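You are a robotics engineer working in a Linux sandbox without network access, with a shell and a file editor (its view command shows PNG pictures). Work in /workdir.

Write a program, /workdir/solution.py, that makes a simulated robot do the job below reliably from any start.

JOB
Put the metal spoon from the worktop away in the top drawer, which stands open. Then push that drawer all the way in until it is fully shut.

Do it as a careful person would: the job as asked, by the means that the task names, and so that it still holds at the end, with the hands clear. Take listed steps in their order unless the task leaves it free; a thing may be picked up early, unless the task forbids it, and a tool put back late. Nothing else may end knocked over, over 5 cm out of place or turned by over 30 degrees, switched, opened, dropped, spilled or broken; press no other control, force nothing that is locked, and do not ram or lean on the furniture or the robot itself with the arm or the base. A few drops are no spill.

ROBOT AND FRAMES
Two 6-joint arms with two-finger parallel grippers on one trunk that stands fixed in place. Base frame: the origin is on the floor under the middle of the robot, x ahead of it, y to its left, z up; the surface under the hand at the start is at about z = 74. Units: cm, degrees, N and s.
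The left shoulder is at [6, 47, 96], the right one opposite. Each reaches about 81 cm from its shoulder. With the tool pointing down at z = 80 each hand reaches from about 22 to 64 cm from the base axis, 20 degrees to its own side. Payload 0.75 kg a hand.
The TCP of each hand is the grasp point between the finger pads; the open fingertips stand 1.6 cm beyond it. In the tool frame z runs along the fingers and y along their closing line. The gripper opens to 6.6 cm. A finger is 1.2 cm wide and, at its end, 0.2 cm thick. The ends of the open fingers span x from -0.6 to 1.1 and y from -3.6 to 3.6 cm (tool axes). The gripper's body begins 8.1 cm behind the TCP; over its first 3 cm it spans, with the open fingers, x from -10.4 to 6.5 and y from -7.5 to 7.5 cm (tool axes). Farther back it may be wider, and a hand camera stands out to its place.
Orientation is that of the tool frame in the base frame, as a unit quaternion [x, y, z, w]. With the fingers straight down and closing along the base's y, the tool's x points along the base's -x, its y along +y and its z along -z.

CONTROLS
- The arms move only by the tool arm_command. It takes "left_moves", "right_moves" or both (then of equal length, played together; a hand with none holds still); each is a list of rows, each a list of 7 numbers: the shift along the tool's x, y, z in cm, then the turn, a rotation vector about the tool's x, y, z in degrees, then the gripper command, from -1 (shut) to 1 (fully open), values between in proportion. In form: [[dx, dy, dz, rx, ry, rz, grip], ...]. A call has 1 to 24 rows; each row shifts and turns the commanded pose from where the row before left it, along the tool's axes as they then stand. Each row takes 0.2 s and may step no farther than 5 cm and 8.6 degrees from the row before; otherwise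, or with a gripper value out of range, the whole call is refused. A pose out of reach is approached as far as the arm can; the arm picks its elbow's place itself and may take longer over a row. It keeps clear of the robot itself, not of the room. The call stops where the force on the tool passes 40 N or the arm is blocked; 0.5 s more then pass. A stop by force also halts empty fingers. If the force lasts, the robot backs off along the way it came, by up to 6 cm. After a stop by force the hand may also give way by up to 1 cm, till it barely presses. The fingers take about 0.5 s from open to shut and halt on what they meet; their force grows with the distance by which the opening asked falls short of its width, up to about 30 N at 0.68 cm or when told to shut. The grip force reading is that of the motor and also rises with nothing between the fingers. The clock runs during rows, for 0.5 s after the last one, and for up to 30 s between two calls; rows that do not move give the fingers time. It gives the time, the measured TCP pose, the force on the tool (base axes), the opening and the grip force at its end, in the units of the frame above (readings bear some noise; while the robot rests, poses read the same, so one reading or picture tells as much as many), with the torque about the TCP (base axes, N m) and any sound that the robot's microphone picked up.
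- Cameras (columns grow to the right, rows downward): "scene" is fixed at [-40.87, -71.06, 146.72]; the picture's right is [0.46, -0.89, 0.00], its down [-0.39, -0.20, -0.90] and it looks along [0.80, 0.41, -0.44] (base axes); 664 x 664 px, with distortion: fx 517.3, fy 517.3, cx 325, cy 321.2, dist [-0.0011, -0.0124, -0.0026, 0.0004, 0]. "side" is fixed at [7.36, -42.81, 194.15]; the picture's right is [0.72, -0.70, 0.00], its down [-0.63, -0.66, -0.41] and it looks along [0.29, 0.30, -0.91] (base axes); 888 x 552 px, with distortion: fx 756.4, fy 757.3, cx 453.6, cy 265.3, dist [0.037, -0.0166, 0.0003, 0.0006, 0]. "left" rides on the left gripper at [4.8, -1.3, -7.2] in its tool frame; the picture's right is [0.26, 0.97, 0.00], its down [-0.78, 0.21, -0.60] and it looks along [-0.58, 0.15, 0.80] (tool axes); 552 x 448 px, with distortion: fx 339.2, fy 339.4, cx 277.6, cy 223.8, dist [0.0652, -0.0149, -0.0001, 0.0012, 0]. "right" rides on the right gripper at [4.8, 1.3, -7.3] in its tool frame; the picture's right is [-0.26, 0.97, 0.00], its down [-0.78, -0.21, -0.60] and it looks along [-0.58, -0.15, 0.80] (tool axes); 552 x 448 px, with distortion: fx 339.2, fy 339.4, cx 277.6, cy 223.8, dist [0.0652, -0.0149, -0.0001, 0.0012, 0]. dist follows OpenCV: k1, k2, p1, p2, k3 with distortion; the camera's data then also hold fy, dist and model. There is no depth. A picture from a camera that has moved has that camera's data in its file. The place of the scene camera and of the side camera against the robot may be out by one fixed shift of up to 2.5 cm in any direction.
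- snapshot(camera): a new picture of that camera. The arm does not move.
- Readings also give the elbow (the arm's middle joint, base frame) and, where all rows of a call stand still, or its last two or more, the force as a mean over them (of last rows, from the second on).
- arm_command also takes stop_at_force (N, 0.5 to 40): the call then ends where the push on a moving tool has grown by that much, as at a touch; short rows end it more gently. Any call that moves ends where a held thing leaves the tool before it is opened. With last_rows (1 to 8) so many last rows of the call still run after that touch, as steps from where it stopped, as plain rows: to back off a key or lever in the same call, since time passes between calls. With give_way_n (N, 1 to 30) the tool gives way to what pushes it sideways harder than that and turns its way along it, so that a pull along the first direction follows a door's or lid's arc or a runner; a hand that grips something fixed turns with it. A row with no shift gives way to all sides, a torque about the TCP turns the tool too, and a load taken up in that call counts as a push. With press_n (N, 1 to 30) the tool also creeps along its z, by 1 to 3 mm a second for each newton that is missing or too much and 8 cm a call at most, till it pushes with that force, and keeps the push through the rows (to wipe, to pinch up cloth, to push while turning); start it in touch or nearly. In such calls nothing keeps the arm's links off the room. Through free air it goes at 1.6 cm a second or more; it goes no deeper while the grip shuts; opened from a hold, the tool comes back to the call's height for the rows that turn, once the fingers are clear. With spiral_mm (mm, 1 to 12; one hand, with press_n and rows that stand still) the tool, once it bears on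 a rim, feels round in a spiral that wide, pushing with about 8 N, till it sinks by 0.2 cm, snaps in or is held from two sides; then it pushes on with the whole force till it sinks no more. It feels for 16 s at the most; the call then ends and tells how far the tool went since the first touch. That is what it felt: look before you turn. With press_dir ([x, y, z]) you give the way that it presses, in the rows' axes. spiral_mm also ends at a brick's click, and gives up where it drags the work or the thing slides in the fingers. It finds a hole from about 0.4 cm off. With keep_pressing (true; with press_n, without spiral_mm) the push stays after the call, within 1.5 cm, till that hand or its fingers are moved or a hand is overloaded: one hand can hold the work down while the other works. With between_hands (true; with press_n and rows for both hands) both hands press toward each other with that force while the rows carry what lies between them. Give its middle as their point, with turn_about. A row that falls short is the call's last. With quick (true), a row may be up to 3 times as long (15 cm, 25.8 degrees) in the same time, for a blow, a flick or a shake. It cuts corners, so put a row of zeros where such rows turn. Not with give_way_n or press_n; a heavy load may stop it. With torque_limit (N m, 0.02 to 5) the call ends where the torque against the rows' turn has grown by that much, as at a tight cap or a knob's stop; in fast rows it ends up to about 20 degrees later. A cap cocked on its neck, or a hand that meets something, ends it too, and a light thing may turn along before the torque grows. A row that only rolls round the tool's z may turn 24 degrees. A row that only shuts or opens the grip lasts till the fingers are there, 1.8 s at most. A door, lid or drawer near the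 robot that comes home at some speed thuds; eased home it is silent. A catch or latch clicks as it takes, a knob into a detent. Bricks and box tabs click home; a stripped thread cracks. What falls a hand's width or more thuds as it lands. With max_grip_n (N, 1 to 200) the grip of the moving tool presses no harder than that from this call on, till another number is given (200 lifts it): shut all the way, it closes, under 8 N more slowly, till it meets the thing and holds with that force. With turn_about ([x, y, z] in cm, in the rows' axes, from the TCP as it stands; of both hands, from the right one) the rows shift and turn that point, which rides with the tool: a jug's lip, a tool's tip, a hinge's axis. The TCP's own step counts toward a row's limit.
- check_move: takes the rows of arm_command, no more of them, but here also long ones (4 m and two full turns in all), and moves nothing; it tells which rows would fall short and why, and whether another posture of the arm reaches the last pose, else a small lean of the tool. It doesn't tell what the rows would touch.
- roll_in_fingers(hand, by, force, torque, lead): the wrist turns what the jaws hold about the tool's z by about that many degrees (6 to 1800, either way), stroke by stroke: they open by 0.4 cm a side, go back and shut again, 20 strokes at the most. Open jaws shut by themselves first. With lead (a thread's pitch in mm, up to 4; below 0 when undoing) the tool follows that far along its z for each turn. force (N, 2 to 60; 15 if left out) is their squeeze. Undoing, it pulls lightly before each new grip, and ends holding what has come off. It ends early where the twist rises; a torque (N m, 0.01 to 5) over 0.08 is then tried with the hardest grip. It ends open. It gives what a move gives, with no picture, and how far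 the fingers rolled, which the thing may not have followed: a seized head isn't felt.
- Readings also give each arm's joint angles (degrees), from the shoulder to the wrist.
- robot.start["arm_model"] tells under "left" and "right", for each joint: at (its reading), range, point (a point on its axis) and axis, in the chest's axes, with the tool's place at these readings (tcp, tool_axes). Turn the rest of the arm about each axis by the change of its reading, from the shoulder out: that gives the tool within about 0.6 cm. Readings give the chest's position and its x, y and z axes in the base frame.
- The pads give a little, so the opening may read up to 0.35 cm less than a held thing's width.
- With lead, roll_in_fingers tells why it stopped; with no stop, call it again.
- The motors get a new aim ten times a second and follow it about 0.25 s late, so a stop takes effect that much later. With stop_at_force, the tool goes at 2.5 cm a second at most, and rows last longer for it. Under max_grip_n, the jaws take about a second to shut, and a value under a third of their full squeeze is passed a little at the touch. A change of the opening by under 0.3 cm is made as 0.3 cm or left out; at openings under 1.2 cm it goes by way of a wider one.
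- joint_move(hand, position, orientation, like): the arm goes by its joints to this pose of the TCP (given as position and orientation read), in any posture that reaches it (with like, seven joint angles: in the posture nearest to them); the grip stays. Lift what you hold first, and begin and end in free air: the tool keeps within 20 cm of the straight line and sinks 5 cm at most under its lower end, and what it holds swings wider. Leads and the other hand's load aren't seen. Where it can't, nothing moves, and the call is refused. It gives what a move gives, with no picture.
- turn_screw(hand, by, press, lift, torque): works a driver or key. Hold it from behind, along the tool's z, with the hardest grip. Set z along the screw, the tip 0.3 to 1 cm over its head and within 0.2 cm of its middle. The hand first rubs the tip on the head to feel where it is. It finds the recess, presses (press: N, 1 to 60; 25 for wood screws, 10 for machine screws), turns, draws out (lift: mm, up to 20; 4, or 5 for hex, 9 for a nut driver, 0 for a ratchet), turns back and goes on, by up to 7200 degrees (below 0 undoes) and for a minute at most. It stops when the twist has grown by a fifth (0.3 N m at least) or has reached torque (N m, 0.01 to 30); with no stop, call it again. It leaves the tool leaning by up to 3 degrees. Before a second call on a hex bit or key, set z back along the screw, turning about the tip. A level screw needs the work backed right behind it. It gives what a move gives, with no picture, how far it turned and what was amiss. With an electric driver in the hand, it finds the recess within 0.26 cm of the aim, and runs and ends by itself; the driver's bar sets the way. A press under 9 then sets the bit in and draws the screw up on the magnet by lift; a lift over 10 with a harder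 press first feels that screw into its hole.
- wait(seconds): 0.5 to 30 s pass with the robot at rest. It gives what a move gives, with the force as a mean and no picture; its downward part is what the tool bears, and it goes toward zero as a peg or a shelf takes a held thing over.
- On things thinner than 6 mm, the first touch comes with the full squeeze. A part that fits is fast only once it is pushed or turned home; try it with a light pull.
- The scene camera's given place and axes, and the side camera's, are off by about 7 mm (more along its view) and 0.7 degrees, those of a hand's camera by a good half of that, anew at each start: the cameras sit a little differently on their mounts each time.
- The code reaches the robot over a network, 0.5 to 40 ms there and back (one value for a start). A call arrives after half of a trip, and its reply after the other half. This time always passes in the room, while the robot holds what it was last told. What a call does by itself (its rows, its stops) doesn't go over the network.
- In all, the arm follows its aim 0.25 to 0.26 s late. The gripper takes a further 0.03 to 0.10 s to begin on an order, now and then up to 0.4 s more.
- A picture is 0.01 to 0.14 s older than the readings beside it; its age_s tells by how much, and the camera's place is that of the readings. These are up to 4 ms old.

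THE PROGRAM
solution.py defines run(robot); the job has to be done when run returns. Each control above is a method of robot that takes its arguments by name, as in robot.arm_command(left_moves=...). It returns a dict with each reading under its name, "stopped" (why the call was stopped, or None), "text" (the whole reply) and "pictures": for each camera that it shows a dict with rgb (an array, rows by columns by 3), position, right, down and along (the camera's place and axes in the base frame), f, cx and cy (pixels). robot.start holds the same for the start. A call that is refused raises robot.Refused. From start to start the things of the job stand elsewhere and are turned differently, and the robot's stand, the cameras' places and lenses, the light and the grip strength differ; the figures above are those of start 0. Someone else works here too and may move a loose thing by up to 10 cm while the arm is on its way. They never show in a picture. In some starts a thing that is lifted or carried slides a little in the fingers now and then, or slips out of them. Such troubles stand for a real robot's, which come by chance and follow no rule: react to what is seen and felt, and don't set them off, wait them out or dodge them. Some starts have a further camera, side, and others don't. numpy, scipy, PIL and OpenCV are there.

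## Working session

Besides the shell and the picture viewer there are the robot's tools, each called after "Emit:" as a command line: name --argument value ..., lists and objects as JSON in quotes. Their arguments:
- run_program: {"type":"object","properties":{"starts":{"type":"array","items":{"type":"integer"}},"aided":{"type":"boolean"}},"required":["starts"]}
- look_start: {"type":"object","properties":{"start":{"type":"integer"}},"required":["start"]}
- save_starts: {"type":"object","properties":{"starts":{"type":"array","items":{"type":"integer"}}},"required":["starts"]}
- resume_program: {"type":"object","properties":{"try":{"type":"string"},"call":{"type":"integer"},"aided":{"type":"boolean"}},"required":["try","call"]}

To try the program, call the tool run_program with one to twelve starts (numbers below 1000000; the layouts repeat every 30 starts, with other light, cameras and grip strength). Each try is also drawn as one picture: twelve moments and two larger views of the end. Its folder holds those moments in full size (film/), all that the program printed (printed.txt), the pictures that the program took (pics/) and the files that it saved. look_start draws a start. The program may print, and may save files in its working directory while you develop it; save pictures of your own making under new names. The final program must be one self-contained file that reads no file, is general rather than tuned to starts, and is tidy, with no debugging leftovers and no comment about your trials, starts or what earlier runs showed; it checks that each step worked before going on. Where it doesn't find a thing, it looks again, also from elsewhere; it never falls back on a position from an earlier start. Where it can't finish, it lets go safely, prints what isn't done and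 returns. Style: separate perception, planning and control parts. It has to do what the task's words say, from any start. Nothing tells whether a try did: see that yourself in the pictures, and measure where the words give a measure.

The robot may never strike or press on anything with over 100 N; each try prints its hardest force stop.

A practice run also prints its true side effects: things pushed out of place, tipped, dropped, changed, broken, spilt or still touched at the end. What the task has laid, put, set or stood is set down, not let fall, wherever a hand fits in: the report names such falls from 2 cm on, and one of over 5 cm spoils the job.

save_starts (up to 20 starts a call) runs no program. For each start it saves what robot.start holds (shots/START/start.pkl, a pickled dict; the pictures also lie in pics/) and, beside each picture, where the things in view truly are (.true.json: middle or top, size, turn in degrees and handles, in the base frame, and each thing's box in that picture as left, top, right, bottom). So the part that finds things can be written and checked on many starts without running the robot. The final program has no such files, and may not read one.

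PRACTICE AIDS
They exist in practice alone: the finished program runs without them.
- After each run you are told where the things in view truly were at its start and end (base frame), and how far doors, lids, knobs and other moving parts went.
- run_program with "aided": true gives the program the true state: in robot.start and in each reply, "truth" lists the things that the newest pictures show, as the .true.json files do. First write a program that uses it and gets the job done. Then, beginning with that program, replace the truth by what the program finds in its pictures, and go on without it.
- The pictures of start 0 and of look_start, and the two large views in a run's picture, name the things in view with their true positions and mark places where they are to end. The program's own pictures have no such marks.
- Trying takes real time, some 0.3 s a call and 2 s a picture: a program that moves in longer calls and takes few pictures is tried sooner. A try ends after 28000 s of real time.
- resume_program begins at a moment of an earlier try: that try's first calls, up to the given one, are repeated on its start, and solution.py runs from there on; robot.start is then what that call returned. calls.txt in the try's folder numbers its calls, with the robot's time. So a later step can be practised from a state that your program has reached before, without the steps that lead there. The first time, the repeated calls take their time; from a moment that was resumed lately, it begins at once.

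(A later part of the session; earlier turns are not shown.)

```bash
cd /workdir && ls && ls runs | tail -30 && cat build.sh && wc -l src/* && cat src/00_head.py src/10_geometry.py src/20_views.py
```

```text
__pycache__
build.sh
dev
mont.py
pics
runs
shots
solution.py
src
start0
summ.py
v
005_start23
005_start9
006_start33
006_start34
006_start36
006_start42
006_start43
006_start48
006_start49
006_start51
006_start54
006_start57
007_start0
007_start2
007_start23
007_start34
007_start42
007_start57
008_start60
008_start61
008_start62
008_start63
008_start64
008_start65
008_start66
008_start67
008_start68
008_start69
008_start70
008_start71
#!/bin/sh
cd /workdir; cat src/*.py > solution.py; [ "$1" = final ] || cat dev/wrap.py $2 >> solution.py; python -m py_compile solution.py && wc -l solution.py
   14 src/00_head.py
   92 src/10_geometry.py
   79 src/20_views.py
  148 src/30_unit.py
  161 src/40_spoon.py
  102 src/50_plan.py
   90 src/60_control.py
  218 src/70_job.py
  904 total
"""Put the metal spoon away in the open top drawer, then push the drawer shut.

Parts: geometry, perception (pictures to places), planning (places to poses),
control (poses to robot calls) and the job that ties them together.
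Lengths are in cm, angles in degrees, forces in N.
"""
import copy
from typing import NamedTuple

import cv2
import numpy as np
from scipy import fft, ndimage
from scipy.spatial.transform import Rotation

# ------------------------------------------------------------------ geometry

UP = np.array([0.0, 0.0, 1.0])

# The sink unit in its own frame: u runs inward from the worktop's front edge,
# v to the left from the top drawer's middle, z up from the floor.
WORKTOP_Z, WORKTOP_UNDER_Z, WORKTOP_END_V, WORKTOP_DEPTH = 91.0, 88.1, 30.3, 56.0
SINK_U, SINK_V = 9.2, -40.6
FRONT_U, FRONT_BACK_U, FRONT_HALF = 3.7, 5.5, 27.5
FRONT_TOP_Z, FRONT_FOOT_Z = 87.9, 73.6
BOX_U, BOX_HALF, BOX_OUTER_HALF = 6.9, 23.0, 24.5
BOX_TOP_Z, BOX_FLOOR_Z = 85.0, 76.8
BAR_U, BAR_HALF, TOP_BAR_Z, SECOND_BAR_Z = 0.3, 9.0, 80.5, 65.9
FULL_TRAVEL = 47.5

# The spoon in its own frame: x runs from its middle toward the bowl.
SPOON_HALF = 9.45
BOWL_X, BOWL_AXES, BOWL_RIM_Z = 6.3, (3.15, 1.95), 1.35
HANDLE_X = (-9.45, -7.5, -5.0, -2.6, 0.0, 3.3)
HANDLE_HALF = (0.55, 0.57, 0.52, 0.4, 0.3, 0.22)
HANDLE_Z = (0.35, 0.15, 0.25, 0.65, 1.1, 1.4)
HANDLE_MIDDLE_Z = 1.1

# One finger as a wedge in the tool frame, with y measured from its pad.
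TIP_BEYOND = 1.6
FINGER = np.array([[x, y, z] for z, half, thick in ((TIP_BEYOND, 0.6, 0.2), (-5.0, 2.3, 3.6))
                   for x in (-half, half) for y in (0, thick)])


def level(heading):
    """Level unit vector(s) at the given heading(s)."""
    angle = np.radians(heading)
    return np.stack([np.cos(angle), np.sin(angle), np.zeros_like(angle)], -1)


def bearing(vector):
    return np.degrees(np.arctan2(vector[1], vector[0]))


def wrap(angle, period=360):
    return (angle + period / 2) % period - period / 2


def level_axes(heading):
    """Rows: ahead, left and up at the given heading."""
    return np.array([level(heading), level(heading + 90), UP])


def normalised(vectors):
    return vectors / np.linalg.norm(vectors, axis=-1, keepdims=True)


def at_height(point, z):
    return np.array([point[0], point[1], z])


class Unit(NamedTuple):
    """Where the sink unit stands, and how far its top drawer is out."""
    origin: np.ndarray
    heading: float
    opening: float

    def to_base(self, u, v, z):
        return self.origin + np.array([u, v, z]) @ level_axes(self.heading)

    def to_local(self, points):
        return np.moveaxis((points - self.origin) @ level_axes(self.heading).T, -1, 0)

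    def on_worktop(self, points):
        u, v, _ = self.to_local(points)
        clear_of_sink = (v > SINK_V - 5) | (u < SINK_U + 4)
        return (u > -4) & (u < WORKTOP_DEPTH) & (v < WORKTOP_END_V) & clear_of_sink

    def in_drawer(self, points):
        u, v, _ = self.to_local(points)
        return (u > BOX_U - self.opening - 3) & (u < 8) & (np.abs(v) < BOX_HALF + 2)


class Spoon(NamedTuple):
    """A sighting: the middle on the surface below, the way to the bowl."""
    middle: np.ndarray
    heading: float
    score: float

    def point(self, x):
        return self.middle + x * level(self.heading)

    def distance(self, other):
        """How far the farther end lies from the same end of the other."""
        return max(np.linalg.norm(self.point(x) - other.point(x)) for x in (-SPOON_HALF, SPOON_HALF))


# --------------------------------------------------------- perception: views

class View:
    """One picture with its camera, and how far that camera's pose may be out."""

    def __init__(self, name, picture, readings):
        self.on_hand = name in ("left", "right")
        self.turn_error, self.shift_error = (3.0, 0.6) if self.on_hand else (0.6, 1.6)
        self.rgb = np.ascontiguousarray(picture["rgb"], np.uint8)
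        self.position = np.array(picture["position"], float)
        self.axes = np.array([picture[k] for k in ("right", "down", "along")], float)
        self.focal = np.array([picture["f"], picture.get("fy", picture["f"])], float)
        self.centre = np.array([picture["cx"], picture["cy"]], float)
        self.dist = np.array(picture.get("dist", np.zeros(5)), float)
        self.gray = cv2.cvtColor(self.rgb, cv2.COLOR_RGB2GRAY).astype(np.float32)
        self.clear = self._not_robot()
        self.unhidden = self.clear | self._far_from_fingers(name, readings)

    def _not_robot(self):
        """The robot is both dark and broad."""
        smooth = cv2.GaussianBlur(self.gray, (0, 0), 1.0)
        dark = (smooth < 0.45 * np.percentile(smooth, 85)).astype(np.uint8)
        broad = cv2.morphologyEx(dark, cv2.MORPH_OPEN, disc(11 if self.on_hand else 4))
        tips = dark & cv2.dilate(broad, disc(16 if self.on_hand else 6))
        return cv2.dilate(tips, disc(4 if self.on_hand else 2)) == 0

    def _far_from_fingers(self, name, readings):
        """Where a hand's camera cannot be seeing its own fingers, however dark it is."""
        near = np.full(self.gray.shape, not self.on_hand, np.uint8)
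        if self.on_hand:
            tool = Rotation.from_quat(readings[name + "_orientation"])
            for side in (-1, 1):
                corners = (FINGER + [0, readings[name + "_gripper_width"] / 2, 0]) * [1, side, 1]
                pixels = self.project(tool.apply(corners) + readings[name + "_position"])
                hull = cv2.convexHull(np.rint(pixels).astype(np.int32))
                cv2.fillConvexPoly(near, hull, 1)
                cv2.polylines(near, [hull], True, 1, 56)
        return near == 0

    def moved(self, turn, shift):
        view = copy.copy(self)
        view.axes = self.axes @ turn.T
        view.position = self.position + shift
        return view

    def project(self, points):
        local = (points - self.position) @ self.axes.T
        flat = local[..., :2] / np.maximum(local[..., 2:], 1e-3)
        x, y = flat[..., 0], flat[..., 1]
        k1, k2, p1, p2, k3 = self.dist
        r2 = np.minimum(x * x + y * y, 1.5)
        gain = 1 + r2 * (k1 + r2 * (k2 + r2 * k3))
        bent = np.stack([x * gain + 2 * p1 * x * y + p2 * (r2 + 2 * x * x),
                         y * gain + 2 * p2 * x * y + p1 * (r2 + 2 * y * y)], -1)
        return np.where(local[..., 2:] > 1, bent * self.focal + self.centre, -1e3)

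    def rays(self, pixels):
        flat = ((pixels - self.centre) / self.focal).reshape(-1, 1, 2)
        flat = cv2.undistortPoints(flat, np.eye(3), self.dist).reshape(pixels.shape)
        return normalised(np.concatenate([flat, np.ones_like(flat[..., :1])], -1) @ self.axes)

    def straight_edges(self):
        """The rays to both ends of each straight edge that is not the robot's."""
        gray = cv2.GaussianBlur(self.gray, (0, 0), 0.6)
        gray = np.clip(gray * 160 / max(np.percentile(gray, 75), 1), 0, 255).astype(np.uint8)
        found = cv2.createLineSegmentDetector(cv2.LSD_REFINE_STD, 0.8, 0.6, 1.0).detect(gray)[0]
        if found is None:
            return np.zeros((0, 2, 3))
        ends = found.reshape(-1, 2, 2).astype(float)
        column, row = ends.mean(1).T
        clear = ndimage.map_coordinates(self.clear, [row, column], order=0, mode="nearest")
        keep = clear & (np.linalg.norm(ends[:, 1] - ends[:, 0], axis=1) > 12)
        return self.rays(ends)[keep]


def disc(radius):
    return cv2.getStructuringElement(cv2.MORPH_ELLIPSE, (2 * radius + 1,) * 2)
```

```bash
cd /workdir && cat src/30_unit.py src/40_spoon.py
```

```text
# ------------------------------------------------- perception: the sink unit

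class Edge(NamedTuple):
    """A level edge of the unit, running along u (axis 0) or v (axis 1)."""
    axis: int
    offset: float
    z: float
    start: float
    end: float
    slides: bool


UNIT_EDGES = [
    Edge(1, 0, WORKTOP_Z, -50, WORKTOP_END_V, False),
    Edge(1, 0, WORKTOP_UNDER_Z, -50, WORKTOP_END_V, False),
    Edge(0, WORKTOP_END_V, WORKTOP_Z, 0, 45, False),
    Edge(0, SINK_V, WORKTOP_Z, SINK_U + 2, 45, False),
    Edge(1, SINK_U, WORKTOP_Z, SINK_V - 25, SINK_V - 2, False),
    Edge(1, FRONT_U, FRONT_FOOT_Z, -50, -FRONT_HALF, False),
    Edge(1, BAR_U, SECOND_BAR_Z, -BAR_HALF, BAR_HALF, False),
    Edge(1, BAR_U, TOP_BAR_Z, -BAR_HALF, BAR_HALF, True),
    Edge(1, FRONT_U, FRONT_TOP_Z, -FRONT_HALF, FRONT_HALF, True),
    Edge(1, FRONT_BACK_U, FRONT_TOP_Z, -FRONT_HALF, FRONT_HALF, True),
    Edge(1, FRONT_U, FRONT_FOOT_Z, -FRONT_HALF, FRONT_HALF, True),
    Edge(1, BOX_U, BOX_TOP_Z, -BOX_HALF, BOX_HALF, True),
    Edge(1, BOX_U, BOX_FLOOR_Z, -BOX_HALF, BOX_HALF, True),
] + [Edge(0, side * half, z, BOX_U, BOX_U + 28, True) for side in (-1, 1) for half, z in
     ((BOX_OUTER_HALF, BOX_TOP_Z), (BOX_HALF, BOX_TOP_Z), (BOX_HALF, BOX_FLOOR_Z))]


def misalignment(edges, directions):
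    """Angle by which each edge misses the vanishing point of each direction."""
    normals = normalised(np.cross(edges[:, 0], edges[:, 1]))
    middles = normalised(edges.sum(1))
    sine = np.abs(directions @ normals.T) / np.sqrt(1.0001 - (directions @ middles.T) ** 2)
    return np.degrees(sine)


def squareness(edges, frames, tolerance):
    """Share of all edge length that runs along the axes of each frame."""
    length = np.linalg.norm(edges[:, 0] - edges[:, 1], axis=1)
    miss = misalignment(edges, frames).min(-2)
    return np.exp(-0.5 * (miss / tolerance) ** 2) @ length / (length.sum() + 1.0)


def square_up(view, edges, heading):
    """The turn of the camera that sets the room's edges square to the heading."""
    axes, best = level_axes(heading), np.zeros(3)
    steps = np.stack(np.meshgrid(*[np.arange(-6, 7)] * 3), -1).reshape(-1, 3)
    for step, tolerance in ((view.turn_error / 2, 1.3), (view.turn_error / 10, 0.6)):
        turns = best + steps * step
        frames = axes @ Rotation.from_rotvec(turns, degrees=True).as_matrix()
        prior = 0.006 * ((turns / view.turn_error) ** 2).sum(1)
        best = turns[np.argmax(squareness(edges, frames, tolerance) - prior)]
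    return Rotation.from_rotvec(best, degrees=True)


def likely_headings(views, edges):
    """Headings for a unit that faces the robot, from the room's main directions."""
    angles = np.arange(0, 90, 0.5)
    frames = np.array([level_axes(a) for a in angles])
    votes = sum(squareness(e, frames, 1 + v.turn_error / 1.5) / v.turn_error ** 2
                for v, e in zip(views, edges))
    peaks = np.flatnonzero(votes == ndimage.maximum_filter1d(votes, 41, mode="wrap"))
    peaks = peaks[np.argsort(-votes[peaks])[:2]]
    return [h for a in angles[peaks] for h in a + np.arange(-180, 91, 90) if abs(h) < 100]


def edge_support(position, edges, heading, us, vs, openings):
    """Length of the unit's edges that a view bears out, per [u, v, opening]."""
    axes = level_axes(heading)
    runs = misalignment(edges, axes[:2]) < 2.5
    below = (edges[..., 2] < -0.15).all(1)
    step = us[1] - us[0]
    shifts = np.round(openings / step).astype(int)
    grids = (us[0] + step * np.arange(-shifts.max(), len(us)), vs)
    maps = np.zeros((2, len(grids[0]), len(vs)), np.float32)
    for edge in UNIT_EDGES:
        rays = edges[runs[edge.axis] & below]
        ends = (position + rays * (edge.z - position[2]) / rays[..., 2:]) @ axes.T
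        along, across = ends[..., edge.axis], ends[..., 1 - edge.axis].mean(1, keepdims=True)
        overlap = (np.minimum(along.max(1, keepdims=True), grids[edge.axis] + edge.end)
                   - np.maximum(along.min(1, keepdims=True), grids[edge.axis] + edge.start))
        near = np.exp(-0.5 * ((across - grids[1 - edge.axis] - edge.offset) / (0.3 + step / 3)) ** 2)
        support = np.minimum(np.maximum(overlap, 0).T @ near, edge.end - edge.start)
        maps[int(edge.slides)] += support.T if edge.axis else support
    rows = np.arange(len(us)) + shifts.max()
    return maps[0][rows][..., None] + maps[1][rows[:, None] - shifts].transpose(0, 2, 1)


def with_play(support, play):
    """Support where the camera may be out by about `play` grid steps."""
    reach = int(np.ceil(2 * play))
    for axis in (0, 1):
        shifted = (np.roll(support, k, axis) * (1 - 0.04 * (k / play) ** 2)
                   for k in range(-reach, reach + 1))
        support = np.maximum.reduce(list(shifted))
    return support


class UnitFit(NamedTuple):
    unit: Unit
    views: list
    support: float
    rival: float


def fit_unit(views, edges, heading, centre, span, step, openings):
    """Best place of the unit near `centre`, and the views set right against it."""
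    turns = [square_up(v, e, heading) for v, e in zip(views, edges)]
    axes = level_axes(heading)
    us, vs = ((axes @ centre)[:2, None] + np.arange(-span, span + step / 2, step))
    each = [edge_support(v.position, e @ t.as_matrix().T, heading, us, vs, openings)
            for v, e, t in zip(views, edges, turns)]
    total = sum(with_play(s, v.shift_error / step) for s, v in zip(each, views))
    i, j, k = np.unravel_index(np.argmax(total), total.shape)
    distance = np.hypot(us[:, None] - us[i], vs - vs[j])
    others = (distance > 6)[..., None] | (np.abs(openings - openings[k]) > 5)

    places, weights = [], []
    for view, support in zip(views, each):
        near = support[..., k] * np.maximum(1 - 0.04 * (distance / view.shift_error) ** 2, 0)
        a, b = np.unravel_index(np.argmax(near), near.shape)
        places.append(np.array([us[a], vs[b], 0]) @ axes)
        weights.append(near[a, b] ** 2 + 1e-6)
    weights = np.array(weights)
    origin = np.average(places, 0, weights / [v.shift_error ** 2 for v in views])
    twist = np.average([t.as_rotvec(degrees=True)[2] for t in turns], 0,
                       weights / [v.turn_error ** 2 for v in views])
    righted = [v.moved(t.as_matrix(), origin - p) for v, t, p in zip(views, turns, places)]
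    unit = Unit(origin, heading - twist, openings[k])
    return UnitFit(unit, righted, total[i, j, k], total[others].max(initial=0))


def find_unit(views):
    """The best fit of the unit, with its drawer out, anywhere ahead of the robot."""
    edges = [view.straight_edges() for view in views]
    openings = np.arange(12, FULL_TRAVEL + 1)
    fits = sorted((fit_unit(views, edges, heading, np.array([55.0, 0, 0]), 60, 1.0, openings)
                   for heading in likely_headings(views, edges)), key=lambda fit: -fit.support)
    best = fits[0]
    rival = max([best.rival] + [fit.support for fit in fits[1:]])
    unit = best.unit
    fine = fit_unit(views, edges, unit.heading, unit.origin, 8, 0.5,
                    unit.opening + np.arange(-3, 3.1, 0.5))
    return fine._replace(support=best.support, rival=rival)


# ----------------------------------------------------- perception: the spoon

DIRECTIONS = 12


def spoon_outline():
    """Rows of [x, y, z, facing]: three arcs of the bowl, two sides of the handle."""
    turn = np.radians(np.linspace(-150, 150, 27))
    bowl = np.column_stack([
        BOWL_X + BOWL_AXES[0] * np.cos(turn), BOWL_AXES[1] * np.sin(turn),
        np.full_like(turn, BOWL_RIM_Z),
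        np.degrees(np.arctan2(BOWL_AXES[0] * np.sin(turn), BOWL_AXES[1] * np.cos(turn)))])
    x = np.linspace(HANDLE_X[0] + 0.6, HANDLE_X[-1] - 0.4, 18)
    half, z = np.interp(x, HANDLE_X, HANDLE_HALF), np.interp(x, HANDLE_X, HANDLE_Z)
    sides = [np.column_stack([x, side * half, z, np.full_like(x, 90 * side)]) for side in (1, -1)]
    return np.vstack([bowl, *sides]), np.repeat(np.eye(5), [9, 9, 9, len(x), len(x)], axis=0)


OUTLINE, OUTLINE_PARTS = spoon_outline()
BESIDE = OUTLINE + 1.3 * np.pad(level(OUTLINE[:, 3]), ((0, 0), (0, 1)))
BEYOND = np.array([[end * (SPOON_HALF + gap), y, 0.5, 90] for end in (-1, 1)
                   for gap in (1.5, 2.5, 3.5) for y in (-0.6, 0, 0.6)])


def edge_strength(rgb, seen):
    """How sharp an edge runs through each pixel, 0 to 1, and the way it faces."""
    tone = np.log(rgb + 30)
    hue = cv2.GaussianBlur(tone - tone.mean(2, keepdims=True), (0, 0), 2.0)
    cast = np.median(hue[seen > 0], axis=0) if seen.any() else 0
    coloured = cv2.dilate((np.linalg.norm(hue - cast, axis=2) > 0.14).astype(np.uint8), disc(2))
    shade = cv2.GaussianBlur(tone.mean(2), (0, 0), 0.7)
    dx, dy = (cv2.Sobel(shade, cv2.CV_32F, *order) / 8 for order in ((1, 0), (0, 1)))
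    energy = dx ** 2 + dy ** 2
    return energy / (energy + 0.017 ** 2) * seen * (1 - coloured), np.arctan2(dy, dx)


class EdgeMap:
    """A view laid flat just above a level surface: its colourless edges, by direction.

    Spoon poses on it are rows of [x, y, heading, lift, pitch, roll]. Lift and pitch
    take up errors in the camera's pose; the lift runs along the line of sight.
    """

    def __init__(self, view, centre, reach):
        self.eye, self.surface_z = view.position, centre[2]
        self.corner = centre + [-reach, -reach, HANDLE_MIDDLE_Z]
        self.scale = np.clip(0.7 * view.focal[0] / (self.eye[2] - centre[2]), 8, 24)
        steps = np.arange(0, 2 * reach, 1 / self.scale)
        self.grid = self.corner + np.stack(np.broadcast_arrays(steps, steps[:, None], 0.0), -1)
        pixels = view.project(self.grid).astype(np.float32)
        rgb = cv2.remap(cv2.GaussianBlur(view.rgb.astype(np.float32), (0, 0), 0.6),
                        pixels, None, cv2.INTER_LINEAR, None, cv2.BORDER_REPLICATE)
        seen = cv2.remap(view.unhidden.astype(np.uint8), pixels, None, cv2.INTER_NEAREST)
        self.seen = cv2.erode(seen, disc(2), borderValue=0).astype(np.float32)
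        self.strength, facing = edge_strength(rgb, self.seen)
        layers = [self.strength * np.cos(facing - k * np.pi / DIRECTIONS) ** 8
                  for k in range(DIRECTIONS)]
        self.tight, self.loose = (np.array([self.blurred(self.widened(layer, play), play * 0.6)
                                            for layer in layers]) for play in (0.12, 0.35))

    def blurred(self, layer, width):
        return cv2.GaussianBlur(layer, (0, 0), width * self.scale)

    def widened(self, layer, width):
        return cv2.dilate(layer, disc(round(width * self.scale)))

    def flattened(self, poses, points):
        """Where on the map the camera sees these points of a spoon at each pose."""
        x, y, heading, lift, pitch, roll = poses.T[..., None]
        cos, sin = np.cos(np.radians(heading)), np.sin(np.radians(heading))
        along, across, up = points.T[:3]
        across, up = across - np.radians(roll) * up, up + np.radians(roll) * across
        drop = self.eye[2] - self.corner[2]
        nearer = 1 - lift / drop
        rays = np.stack([(x - self.eye[0]) * nearer + cos * along - sin * across,
                         (y - self.eye[1]) * nearer + sin * along + cos * across], -1)
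        depth = self.eye[2] - (self.surface_z + up + lift + np.radians(pitch) * along)
        return self.eye[:2] + rays * (drop / np.maximum(depth, 1))[..., None]

    def sample(self, layers, poses, points):
        cells = np.rint((self.flattened(poses, points) - self.corner[:2]) * self.scale)
        column, row = np.clip(cells, 0, len(self.seen) - 1).astype(int).transpose(2, 0, 1)
        layer = np.rint((poses[:, 2:3] + points[:, 3]) * DIRECTIONS / 180).astype(int) % DIRECTIONS
        return layers[layer, row, column], self.seen[row, column]

    def likeness(self, layers, poses):
        """Up to 1: edges all round the outline, and none beside or beyond it."""
        on, seen = self.sample(layers, poses, OUTLINE)
        beside, beyond = (edges + 0.45 * (1 - known) for edges, known in
                          (self.sample(self.tight, poses, points) for points in (BESIDE, BEYOND)))
        parts = ((on - 0.7 * beside) * seen) @ OUTLINE_PARTS
        parts /= np.maximum(seen @ OUTLINE_PARTS, 0.6 * OUTLINE_PARTS.sum(0))
        score = 0.7 * parts.mean(1) + 0.3 * parts.min(1) - 0.3 * beyond.mean(1)
        usual = [0.15 + 0.035 * (self.eye[2] - self.surface_z), 4, 15]
        return score - 0.01 * ((poses[:, 3:] / usual) ** 2).sum(1)


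def bowl_seeds(edge_map, allowed):
    """Poses, in every heading, that put the bowl where the map is busy."""
    stride = round(0.75 * edge_map.scale)
    busy = edge_map.blurred(edge_map.strength, 1.2)[::stride, ::stride]
    busy = busy - cv2.GaussianBlur(busy, (0, 0), 4)
    places = edge_map.grid[::stride, ::stride]
    keep = allowed(places) & (busy > 0.03)
    places = places[keep][np.argsort(-busy[keep])[:400]]
    headings = np.arange(0, 360, 4.0)
    middles = (places[:, None] - BOWL_X * level(headings)).reshape(-1, 3)
    poses = np.column_stack([middles[:, :2], np.tile(headings, len(places)), np.zeros_like(middles)])
    return poses[allowed(middles)]


def polish(edge_map, pose):
    """Climb to the best pose nearby, by trials that narrow round the best ones."""
    random = np.random.default_rng(0)
    spread = np.diag([0.5, 0.5, 3.0, 0.6, 3.5, 10.0]) ** 2
    for _ in range(10):
        trials = np.vstack([pose, random.multivariate_normal(pose, spread, 300)])
        scores = edge_map.likeness(edge_map.tight, trials)
        order = np.argsort(-scores)
        pose, spread = trials[order[0]], 0.35 * spread + 0.65 * np.cov(trials[order[:25]].T)
    return Spoon(np.array([*pose[:2], edge_map.surface_z]), pose[2], scores[order[0]])


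def find_spoon(view, unit, spot, reach, least, expected=None):
    """The best likeness of the spoon on the surface round `spot`, if at least `least`.

    Between likenesses that are nearly as good, the one at the expected place wins.
    """
    allowed = unit.on_worktop if spot[2] == WORKTOP_Z else unit.in_drawer
    edge_map = EdgeMap(view, spot, reach)
    seeds = bowl_seeds(edge_map, allowed)
    scores = edge_map.likeness(edge_map.loose, seeds)
    found = []
    while len(seeds) and len(found) < 6:
        seed = seeds[np.argmax(scores)]
        found.append(polish(edge_map, seed))
        gaps = seeds - seed
        others = (np.hypot(gaps[:, 0], gaps[:, 1]) > 1.0) | (np.abs(wrap(gaps[:, 2])) > 20)
        seeds, scores = seeds[others], scores[others]
    if expected:
        found.append(polish(edge_map, np.array([*expected.middle[:2], expected.heading, 0, 0, 0])))

    def merit(spoon):
        return spoon.score - (0.03 * min(spoon.distance(expected), 4) if expected else 0)

    return max((spoon for spoon in found if spoon.score >= least), key=merit, default=None)


def handle_showing(view, position, axes):
    """Up to 1: how clearly a handle runs from between the fingertips toward the camera."""
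    strength, facing = edge_strength(view.rgb.astype(np.float32), np.ones_like(view.gray))
    across, pitch, yaw = (grid.reshape(-1, 1) for grid in np.meshgrid(
        np.arange(-1.2, 1.21, 0.04), np.radians(np.arange(-20, 51, 10)), np.radians(np.arange(-16, 17, 2))))
    length = np.linspace(1.9, 3.6, 18)
    points = np.stack([length * np.cos(pitch), across + length * np.sin(yaw),
                       0.5 - length * np.sin(pitch)], -1)
    pixels = view.project(position + points @ axes.T)
    run = pixels[:, -1:] - pixels[:, :1]
    on, faces = (ndimage.map_coordinates(layer, pixels[..., ::-1].transpose(2, 0, 1), order=0)
                 for layer in (strength, facing))
    return (on * np.sin(faces - np.arctan2(run[..., 1], run[..., 0])) ** 8).mean(1).max()
```

```bash
cd /workdir && cat src/50_plan.py src/60_control.py
```

```text
# ------------------------------------------------------------------ planning

WRIST_TO_TCP, WRIST_REACH, ROLL_LIMIT = 20.0, 58.0, 170.0
GRIPPER_BODY = np.array([[x, y, -8.1] for x in (-10.4, 6.5) for y in (-7.5, 7.5)])
CLEAR_Z = WORKTOP_Z + 9.5
GRIP_X = 1.0
LAY_V, PUSH_V, PUSH_Z = -8.0, -15.0, 82.5
NO_LEAN = np.zeros(3)


class Pose(NamedTuple):
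    """The fingers point down but for the lean; the camera looks toward the heading."""
    position: np.ndarray
    heading: float
    lean: np.ndarray

    def axes(self):
        ahead = level(self.heading)
        upright = np.column_stack([-ahead, np.cross(UP, ahead), -UP])
        return Rotation.from_rotvec(np.cross(self.lean, UP), degrees=True).as_matrix() @ upright

    def wrist(self):
        return self.position - WRIST_TO_TCP * self.axes()[:, 2]

    def shifted(self, shift):
        return self._replace(position=self.position + shift)


class Planner:
    """Poses for the arm that hangs from this shoulder."""

    def __init__(self, shoulder):
        self.shoulder = shoulder

    def distance(self, point):
        return np.hypot(*(point - self.shoulder)[:2])

    def outward(self, point):
        return bearing(point - self.shoulder)

    def reaching(self, position, heading, lean=NO_LEAN):
        """The pose, leant outward as far as the reach needs and within the wrist's roll."""
        for extra in range(45):
            pose = Pose(position, heading, lean + extra * level(self.outward(position)))
            if np.linalg.norm(pose.wrist() - self.shoulder) < WRIST_REACH:
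                break
        arm = self.outward(pose.wrist())
        return pose._replace(heading=arm + np.clip(wrap(heading - arm), -ROLL_LIMIT, ROLL_LIMIT))

    @staticmethod
    def same_roll(goal, pose):
        """The goal, but not if it takes the wrist the long way round."""
        return goal if abs(goal.heading - pose.heading) < 90 else goal._replace(heading=pose.heading)

    def drawn_in(self, direction, radius, rise):
        return self.reaching(self.shoulder + radius * level(direction) + rise * UP, direction)

    def looking_at(self, spot, swing=0.0):
        """A pose from which the hand's camera sees all round the spot."""
        heading = self.outward(spot) + swing
        place = spot - 12 * level(heading)
        radius = np.clip(self.distance(place), 26, 37 if spot[2] == WORKTOP_Z else 44)
        place = self.shoulder + radius * level(self.outward(place))
        return self.reaching(at_height(place, spot[2] + 27), heading)

    def search_spots(self, unit):
        """Places on the worktop that the arm can reach, nearest first, then the drawer."""
        spots = [unit.to_base(u, v, WORKTOP_Z) for u in (10, 28) for v in range(-46, 20, 16)]
        spots = [spot for spot in spots if 28 < self.distance(spot) < 66]
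        return sorted(spots, key=self.distance) + [self.laying_spot(unit)]

    def over_handle(self, spoon, height, setback=0.0):
        """Fingers across the handle, with the bowl ahead of the camera."""
        return self.reaching(spoon.point(GRIP_X - setback) + height * UP, spoon.heading)

    def fits_in_drawer(self, unit, spoon):
        """Whether the gripper can go down to a spoon that lies in the drawer."""
        pose = self.over_handle(spoon, TIP_BEYOND)
        u, v, _ = unit.to_local(pose.position + GRIPPER_BODY @ pose.axes().T)
        return u.min() > BOX_U - unit.opening + 1 and u.max() < -2 and np.abs(v).max() < BOX_HALF + 2

    @staticmethod
    def laying_spot(unit):
        return unit.to_base((FRONT_BACK_U - unit.opening) / 2, LAY_V, BOX_FLOOR_Z)

    def over_drawer(self, unit, z):
        return self.reaching(at_height(self.laying_spot(unit), z), unit.heading + 90)

    def carrying(self, unit):
        """Turn the spoon over the worktop, then cross the edge where the drawer lies below."""
        return [self.reaching(unit.to_base(7, LAY_V - 6, CLEAR_Z), unit.heading + 90),
                self.over_drawer(unit, CLEAR_Z - 1)]

    def pushing(self, unit, u, z=PUSH_Z):
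        """Fingertips toward the drawer's front, ever flatter so as to pass under the worktop."""
        lean = np.interp(u, [-24, -6], [25, 65]) * level(unit.heading)
        return self.reaching(unit.to_base(u, PUSH_V, z), unit.heading + 90, lean)

    def facing_front(self, unit):
        return self.reaching(unit.to_base(-25, PUSH_V, CLEAR_Z + 4), unit.heading + 20)


# ------------------------------------------------------------------- control

FULL_WIDTH = 6.6
ROWS_PER_CALL = 24


class Arm:
    """Drives one arm from its measured pose; keeps its readings and what was heard."""

    def __init__(self, robot, side):
        self.robot, self.side, self.readings = robot, side, robot.start
        chest = np.array(robot.start["chest position"])
        self.shoulder = chest + robot.start["arm_model"][side]["point"][1]
        self.opening = FULL_WIDTH
        self.heard = ""

    @property
    def position(self):
        return np.array(self.readings[self.side + "_position"], float)

    @property
    def axes(self):
        return Rotation.from_quat(self.readings[self.side + "_orientation"]).as_matrix()

    @property
    def width(self):
        return self.readings[self.side + "_gripper_width"]

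    @property
    def pose(self):
        """The heading is counted on from the arm's own, as the wrist rolls."""
        across, _, along = self.axes.T
        lean = level(bearing(along)) * np.degrees(np.arccos(min(1.0, -along[2])))
        ahead = Rotation.from_rotvec(np.cross(UP, lean), degrees=True).apply(-across)
        arm = bearing(self.position - WRIST_TO_TCP * along - self.shoulder)
        return Pose(self.position, arm + wrap(bearing(ahead) - arm), lean)

    def look(self, camera=None):
        name = camera or self.side
        return View(name, self.robot.snapshot(camera=name)["pictures"][name], self.readings)

    def _play(self, steps, **options):
        """True if all steps ran, False if the robot stopped them."""
        grip = 2 * self.opening / FULL_WIDTH - 1
        rows = [[*map(float, step), grip] for step in steps]
        for first in range(0, len(rows), ROWS_PER_CALL):
            moves = {self.side + "_moves": rows[first:first + ROWS_PER_CALL]}
            self.readings = self.robot.arm_command(**moves, **options)
            self.heard += self.readings["text"].partition("heard:")[2].partition("\n")[0]
            if self.readings["stopped"]:
                return False
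        return True

    def move(self, *goals, step=3.0):
        """Go through the poses, by at most `step` a row."""
        path = [self.pose]
        for goal in goals:
            start = path[-1]
            turn = abs(goal.heading - start.heading) + np.linalg.norm(goal.lean - start.lean)
            count = 1 + int(max(np.linalg.norm(goal.position - start.position) / step, turn / 7))
            path += [Pose(*(a + (b - a) * (k + 1) / count for a, b in zip(start, goal)))
                     for k in range(count)]
        return self._play([
            [*(b.position - a.position) @ a.axes(),
             *Rotation.from_matrix(a.axes().T @ b.axes()).as_rotvec(degrees=True)]
            for a, b in zip(path, path[1:])])

    def set_opening(self, opening):
        self.opening = opening
        self._play(np.zeros((3, 6)))

    def press(self, direction, force, limit, stroke=np.zeros(3)):
        """Creep along the direction. True once the hand is held up, False after `limit`."""
        start = self.position
        for _ in range(20):
            before = self.position
            steps = [[*stroke @ self.axes / 8, 0, 0, 0]] * 8
            self._play(steps, press_n=force, press_dir=(direction @ self.axes).tolist())
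            stroke = np.zeros(3)
            if (self.position - before) @ direction < 0.12:
                return True
            if (self.position - start) @ direction > limit:
                break
        return False

    def ease(self):
        """Take the push off the fingertips."""
        self._play([[0, 0, -0.4, 0, 0, 0]])
```

```bash
cd /workdir && cat src/70_job.py dev/wrap.py
```

```text
# ----------------------------------------------------------------------- job

APPROACH = ((18.0, 8.0), (10.0, 4.0), (5.5, 0.0))
GRASP_OPENING, RELEASE_OPENING = 4.3, 3.0
LIKENESS_FAR, LIKENESS_NEAR = 0.45, 0.36
ATTEMPTS = 8


class Unfinished(Exception):
    """A step cannot be done."""


class Job:
    def __init__(self, robot):
        self.arm, self.idle_arm = Arm(robot, "right"), Arm(robot, "left")
        self.plan = Planner(self.arm.shoulder)
        self.start = robot.start
        self.fixed_cameras = [name for name in ("side", "scene") if name in robot.start["pictures"]]
        self.unit = None
        self.to_do = ["put the spoon in the top drawer", "shut the top drawer"]

    def do(self):
        self.locate_unit()
        self.put_spoon_away()
        self.to_do.pop(0)
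        self.shut_drawer()
        self.to_do.pop(0)

    # Getting about

    def rise(self):
        """Go straight up till the hand is clear of the worktop and all that is low on it."""
        pose = self.arm.pose
        if pose.position[2] > CLEAR_Z - 2:
            return True
        return self.arm.move(self.plan.reaching(at_height(pose.position, CLEAR_Z), pose.heading), step=1.5)

    def travel(self, goal, opening=FULL_WIDTH):
        """Take the empty hand to the goal, over the top of things."""
        for _ in range(3):
            self.rise()
            self.arm.opening = opening
            above = self.plan.reaching(at_height(goal.position, CLEAR_Z), goal.heading, goal.lean)
            if self.arm.move(*([above] if goal.position[2] < CLEAR_Z else []), goal):
                return
        raise Unfinished("the arm is blocked")

    # Finding things

    def locate_unit(self):
        """Draw the idle arm in, then look from ever more places till one fit stands out."""
        views = [View(name, picture, self.start) for name, picture in self.start["pictures"].items()
                 if name not in self.fixed_cameras]
        self.idle_arm.move(Planner(self.idle_arm.shoulder).drawn_in(-45, 25, 16))
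        views.append(self.idle_arm.look())
        for direction in (45, 15, 70, 30, 0):
            self.travel(self.plan.drawn_in(direction, 34, 23))
            views.append(self.arm.look())
            fit = find_unit(views + [self.arm.look(name) for name in self.fixed_cameras])
            if fit.support > 500 and fit.rival < 0.92 * fit.support:
                self.unit = fit.unit
                return
        raise Unfinished("the open drawer was not found")

    def sightings(self, last_spot):
        """Look for the spoon, or None, at its last place first and then from all round."""
        for swing in (0, -35, 35):
            if last_spot is not None:
                yield self.look_at(last_spot, swing)
            for name in self.fixed_cameras:
                middle = self.unit.to_base(18, -22, WORKTOP_Z)
                yield find_spoon(self.arm.look(name), self.unit, middle, 34, LIKENESS_FAR + 0.05)
            for spot in self.plan.search_spots(self.unit):
                yield self.look_at(spot, swing)

    def look_at(self, spot, swing):
        self.travel(self.plan.looking_at(spot, swing))
        return find_spoon(self.arm.look(), self.unit, spot, 28, LIKENESS_FAR)

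    def look_again(self, spoon):
        """A fresh sighting from where the hand is now."""
        near = self.arm.position[2] - spoon.middle[2] < 8
        reach, least = (14, LIKENESS_NEAR) if near else (22, LIKENESS_FAR)
        return find_spoon(self.arm.look(), self.unit, spoon.middle, reach, least, spoon)

    def holding(self):
        """A handle held by its flat faces is too thin to show in the width."""
        arm = self.arm
        return arm.width > 0.25 or handle_showing(arm.look(), arm.position, arm.axes) > 0.5

    # The spoon

    def put_spoon_away(self):
        last_spot, laid = None, False
        for _ in range(ATTEMPTS):
            spoon = next(filter(None, self.sightings(last_spot)), None)
            if spoon is None:
                raise Unfinished("the spoon was not found")
            in_drawer = spoon.middle[2] == BOX_FLOOR_Z
            if in_drawer and (laid or not self.plan.fits_in_drawer(self.unit, spoon)):
                return
            laid = self.pick_up(spoon) and self.lay_in_drawer(in_drawer)
            last_spot = self.spot_below()
        raise Unfinished("the spoon could not be brought to the drawer")

    def spot_below(self):
        place = self.arm.position
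        over_drawer = self.unit.to_local(place)[0] < 0 and self.unit.in_drawer(place)
        return at_height(place, BOX_FLOOR_Z if over_drawer else WORKTOP_Z)

    def miss(self, spoon):
        """How far the fingers are off the grip: along the handle, across it, and turned."""
        along, across, _ = level_axes(spoon.heading) @ (self.arm.position - spoon.point(GRIP_X))
        return np.abs([along, across, wrap(self.arm.pose.heading - spoon.heading)])

    def approach(self, spoon):
        """Come down in stages, looking at each; begin again if the spoon has moved."""
        stage, corrections = 0, 0
        for _ in range(12):
            height, setback = APPROACH[stage]
            if stage == len(APPROACH) - 1:
                self.arm.opening = GRASP_OPENING
            goal = self.plan.over_handle(spoon, height, setback)
            if stage == 0:
                self.travel(goal)
            elif not self.arm.move(self.plan.same_roll(goal, self.arm.pose), step=1.5):
                return None
            expected, spoon = spoon, self.look_again(spoon)
            if spoon is None:
                return None
            if spoon.distance(expected) > (4 if stage else 7):
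                stage = 0
            elif stage < len(APPROACH) - 1:
                stage += 1
            elif (self.miss(spoon) < [0.6, 0.6, 20]).all() or corrections == 3:
                return spoon
            else:
                corrections += 1
        return None

    def pick_up(self, spoon):
        arm = self.arm
        spoon = self.approach(spoon)
        if spoon is None:
            return False
        arm.press(-UP, 5, 7)
        on_surface = arm.position[2] < spoon.middle[2] + TIP_BEYOND + 0.7
        spoon = self.look_again(spoon)
        if not on_surface or spoon is None or (self.miss(spoon) > [2.8, 1.4, 28]).any():
            return False
        arm.ease()
        arm.set_opening(0)
        return self.holding() and self.rise() and self.holding()

    def lay_in_drawer(self, over_drawer):
        arm = self.arm
        way = self.plan.carrying(self.unit)[int(over_drawer):]
        down = [self.plan.over_drawer(self.unit, BOX_FLOOR_Z + 5.5)]
        for goals, step in ((way, 2.0), (down, 1.5)):
            for _ in range(3):
                arrived = arm.move(*goals, step=step)
                if not self.holding():
                    return False
                if arrived:
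                    break
        self.set_down(BOX_FLOOR_Z)
        return True

    def set_down(self, surface_z):
        """Lower the spoon till it bears. If it hangs aslant, draw it out flat first."""
        arm = self.arm
        arm.press(-UP, 5, 25)
        for stroke in (-2, -2, 4, 3):
            if arm.position[2] < surface_z + TIP_BEYOND + 1.0:
                break
            arm.press(-UP, 8, 10, stroke * level(arm.pose.heading))
        arm.ease()
        arm.set_opening(RELEASE_OPENING)

    # The drawer

    def shut_drawer(self):
        arm, plan, unit = self.arm, self.plan, self.unit
        inward = level(unit.heading)
        home = FRONT_U - TIP_BEYOND
        start = FRONT_U - unit.opening - 6.5
        self.travel(plan.pushing(unit, start), 0)
        arm.heard = ""
        arm.move(*(plan.pushing(unit, u) for u in np.linspace(start, home - 5, 8)[1:]), step=1.0)
        shut = False
        for force in (6, 12, 20):
            held_up = arm.press(inward, force, 14)
            short = home - unit.to_local(arm.position)[0]
            shut = "click" in arm.heard or (held_up and force == 20 and short < 2.5)
            if shut:
                break
        reached = unit.to_local(arm.position)[0]
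        arm.move(plan.pushing(unit, reached - 11), step=2.0)
        arm.move(plan.facing_front(unit))
        if not shut:
            raise Unfinished("the drawer did not go home")

    def give_up(self):
        """Set down what the hand holds, and take the hand clear."""
        if self.arm.opening == 0 and len(self.to_do) == 2 and self.holding():
            self.set_down(self.spot_below()[2])
        self.rise()


def run(robot):
    job = Job(robot)
    try:
        job.do()
    except (Unfinished, robot.Refused) as trouble:
        print(f"Not done: {' and '.join(job.to_do)} ({trouble}).")
        job.give_up()
    else:
        print("The spoon lies in the top drawer, and the drawer is shut.")


# ---- dev logging
import pickle as _pk, sys as _sys, time as _time
np.set_printoptions(precision=2, suppress=True, linewidth=220)
_f=open('trace.txt','w'); _log=[]; _T={}
def _pr(*a): print(*a,file=_f,flush=True)
def _where():
    f=_sys._getframe(2); n=[]
    while f:
        if isinstance(f.f_locals.get('self'),(Job,Arm)) and f.f_code.co_name not in('_play','do','look'): n.append(f.f_code.co_name)
        f=f.f_back
    return '.'.join(n[::-1][-3:] if len(n)>3 else n[::-1]).replace('put_spoon_away.','')
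class _Robot:
    def __init__(s,r): s.r=r; s.start={k:v for k,v in r.start.items() if k!='truth'}; s.Refused=r.Refused; s.last=r.start; s.see(r.start); s.keep('start',r.start['pictures'])
    def see(s,r):
        for t in r.get('truth',[]) or []: _T[t['name']]=t
    def keep(s,tag,P):
        P={c:{**p,'rgb':cv2.imencode('.png',p['rgb'])[1]} for c,p in P.items()}
        _log.append(('snap '+tag,{**{a:b for a,b in s.last.items() if a!='pictures'},'truth':list(_T.values())},P))
    def arm_command(s,**kw):
        l=s.last=s.r.arm_command(**kw); s.see(l); k='right_' if 'right_moves' in kw else 'left_'
        R=Rotation.from_quat(l[k+'orientation']).as_matrix(); d=_T.get('top sink unit drawer',{}); sp=_T.get('spoon',{})
        _pr(f"{_where():28s} t={l['clock']:.1f} p={l[k+'position']} h={bearing(-R[:,0]):.0f} ln={np.degrees(np.arccos(min(1,-R[2,2]))):.0f} F={np.round(l[k+'force'])} w={l[k+'gripper_width']} q7={l[k+'joint angles'][6]:.0f}",*([f"dr={d.get('now')} sp={sp.get('centre')},{sp.get('yaw')},{sp.get('tilt')}"] if _T else []),'STOP '+l['stopped'] if l['stopped'] else '',*[x for x in l['text'].split('\n') if ':' not in x or not x.startswith(('left','right','chest','clock'))])
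        return {k:v for k,v in l.items() if k!='truth'}
    def snapshot(s,camera):
        r=s.r.snapshot(camera=camera); s.see(r); s.keep(_where().split('.')[-1],r['pictures']); return {k:v for k,v in r.items() if k!='truth'}
    def __getattr__(s,k): return getattr(s.r,k)
def _traced(name,fmt):
    g=globals()[name]
    def h(*a,**k):
        r=g(*a,**k); _pr(f'    [{len(_log)-1}]',name,fmt(r,a)); return r
    globals()[name]=h
_traced('find_spoon',lambda r,a:r and f'{r.middle} {wrap(r.heading):.0f} score={r.score:.2f}')
_traced('handle_showing',lambda r,a:f'{r:.2f}')
_traced('find_unit',lambda r,a:f'{r.unit.origin} {r.unit.heading:.1f} {r.unit.opening} support={r.support:.0f} ratio={r.rival/r.support:.2f}')
_run=run
def run(robot):
    try: _run(_Robot(robot))
    finally: _pk.dump(_log,open('log.pkl','wb'))
```

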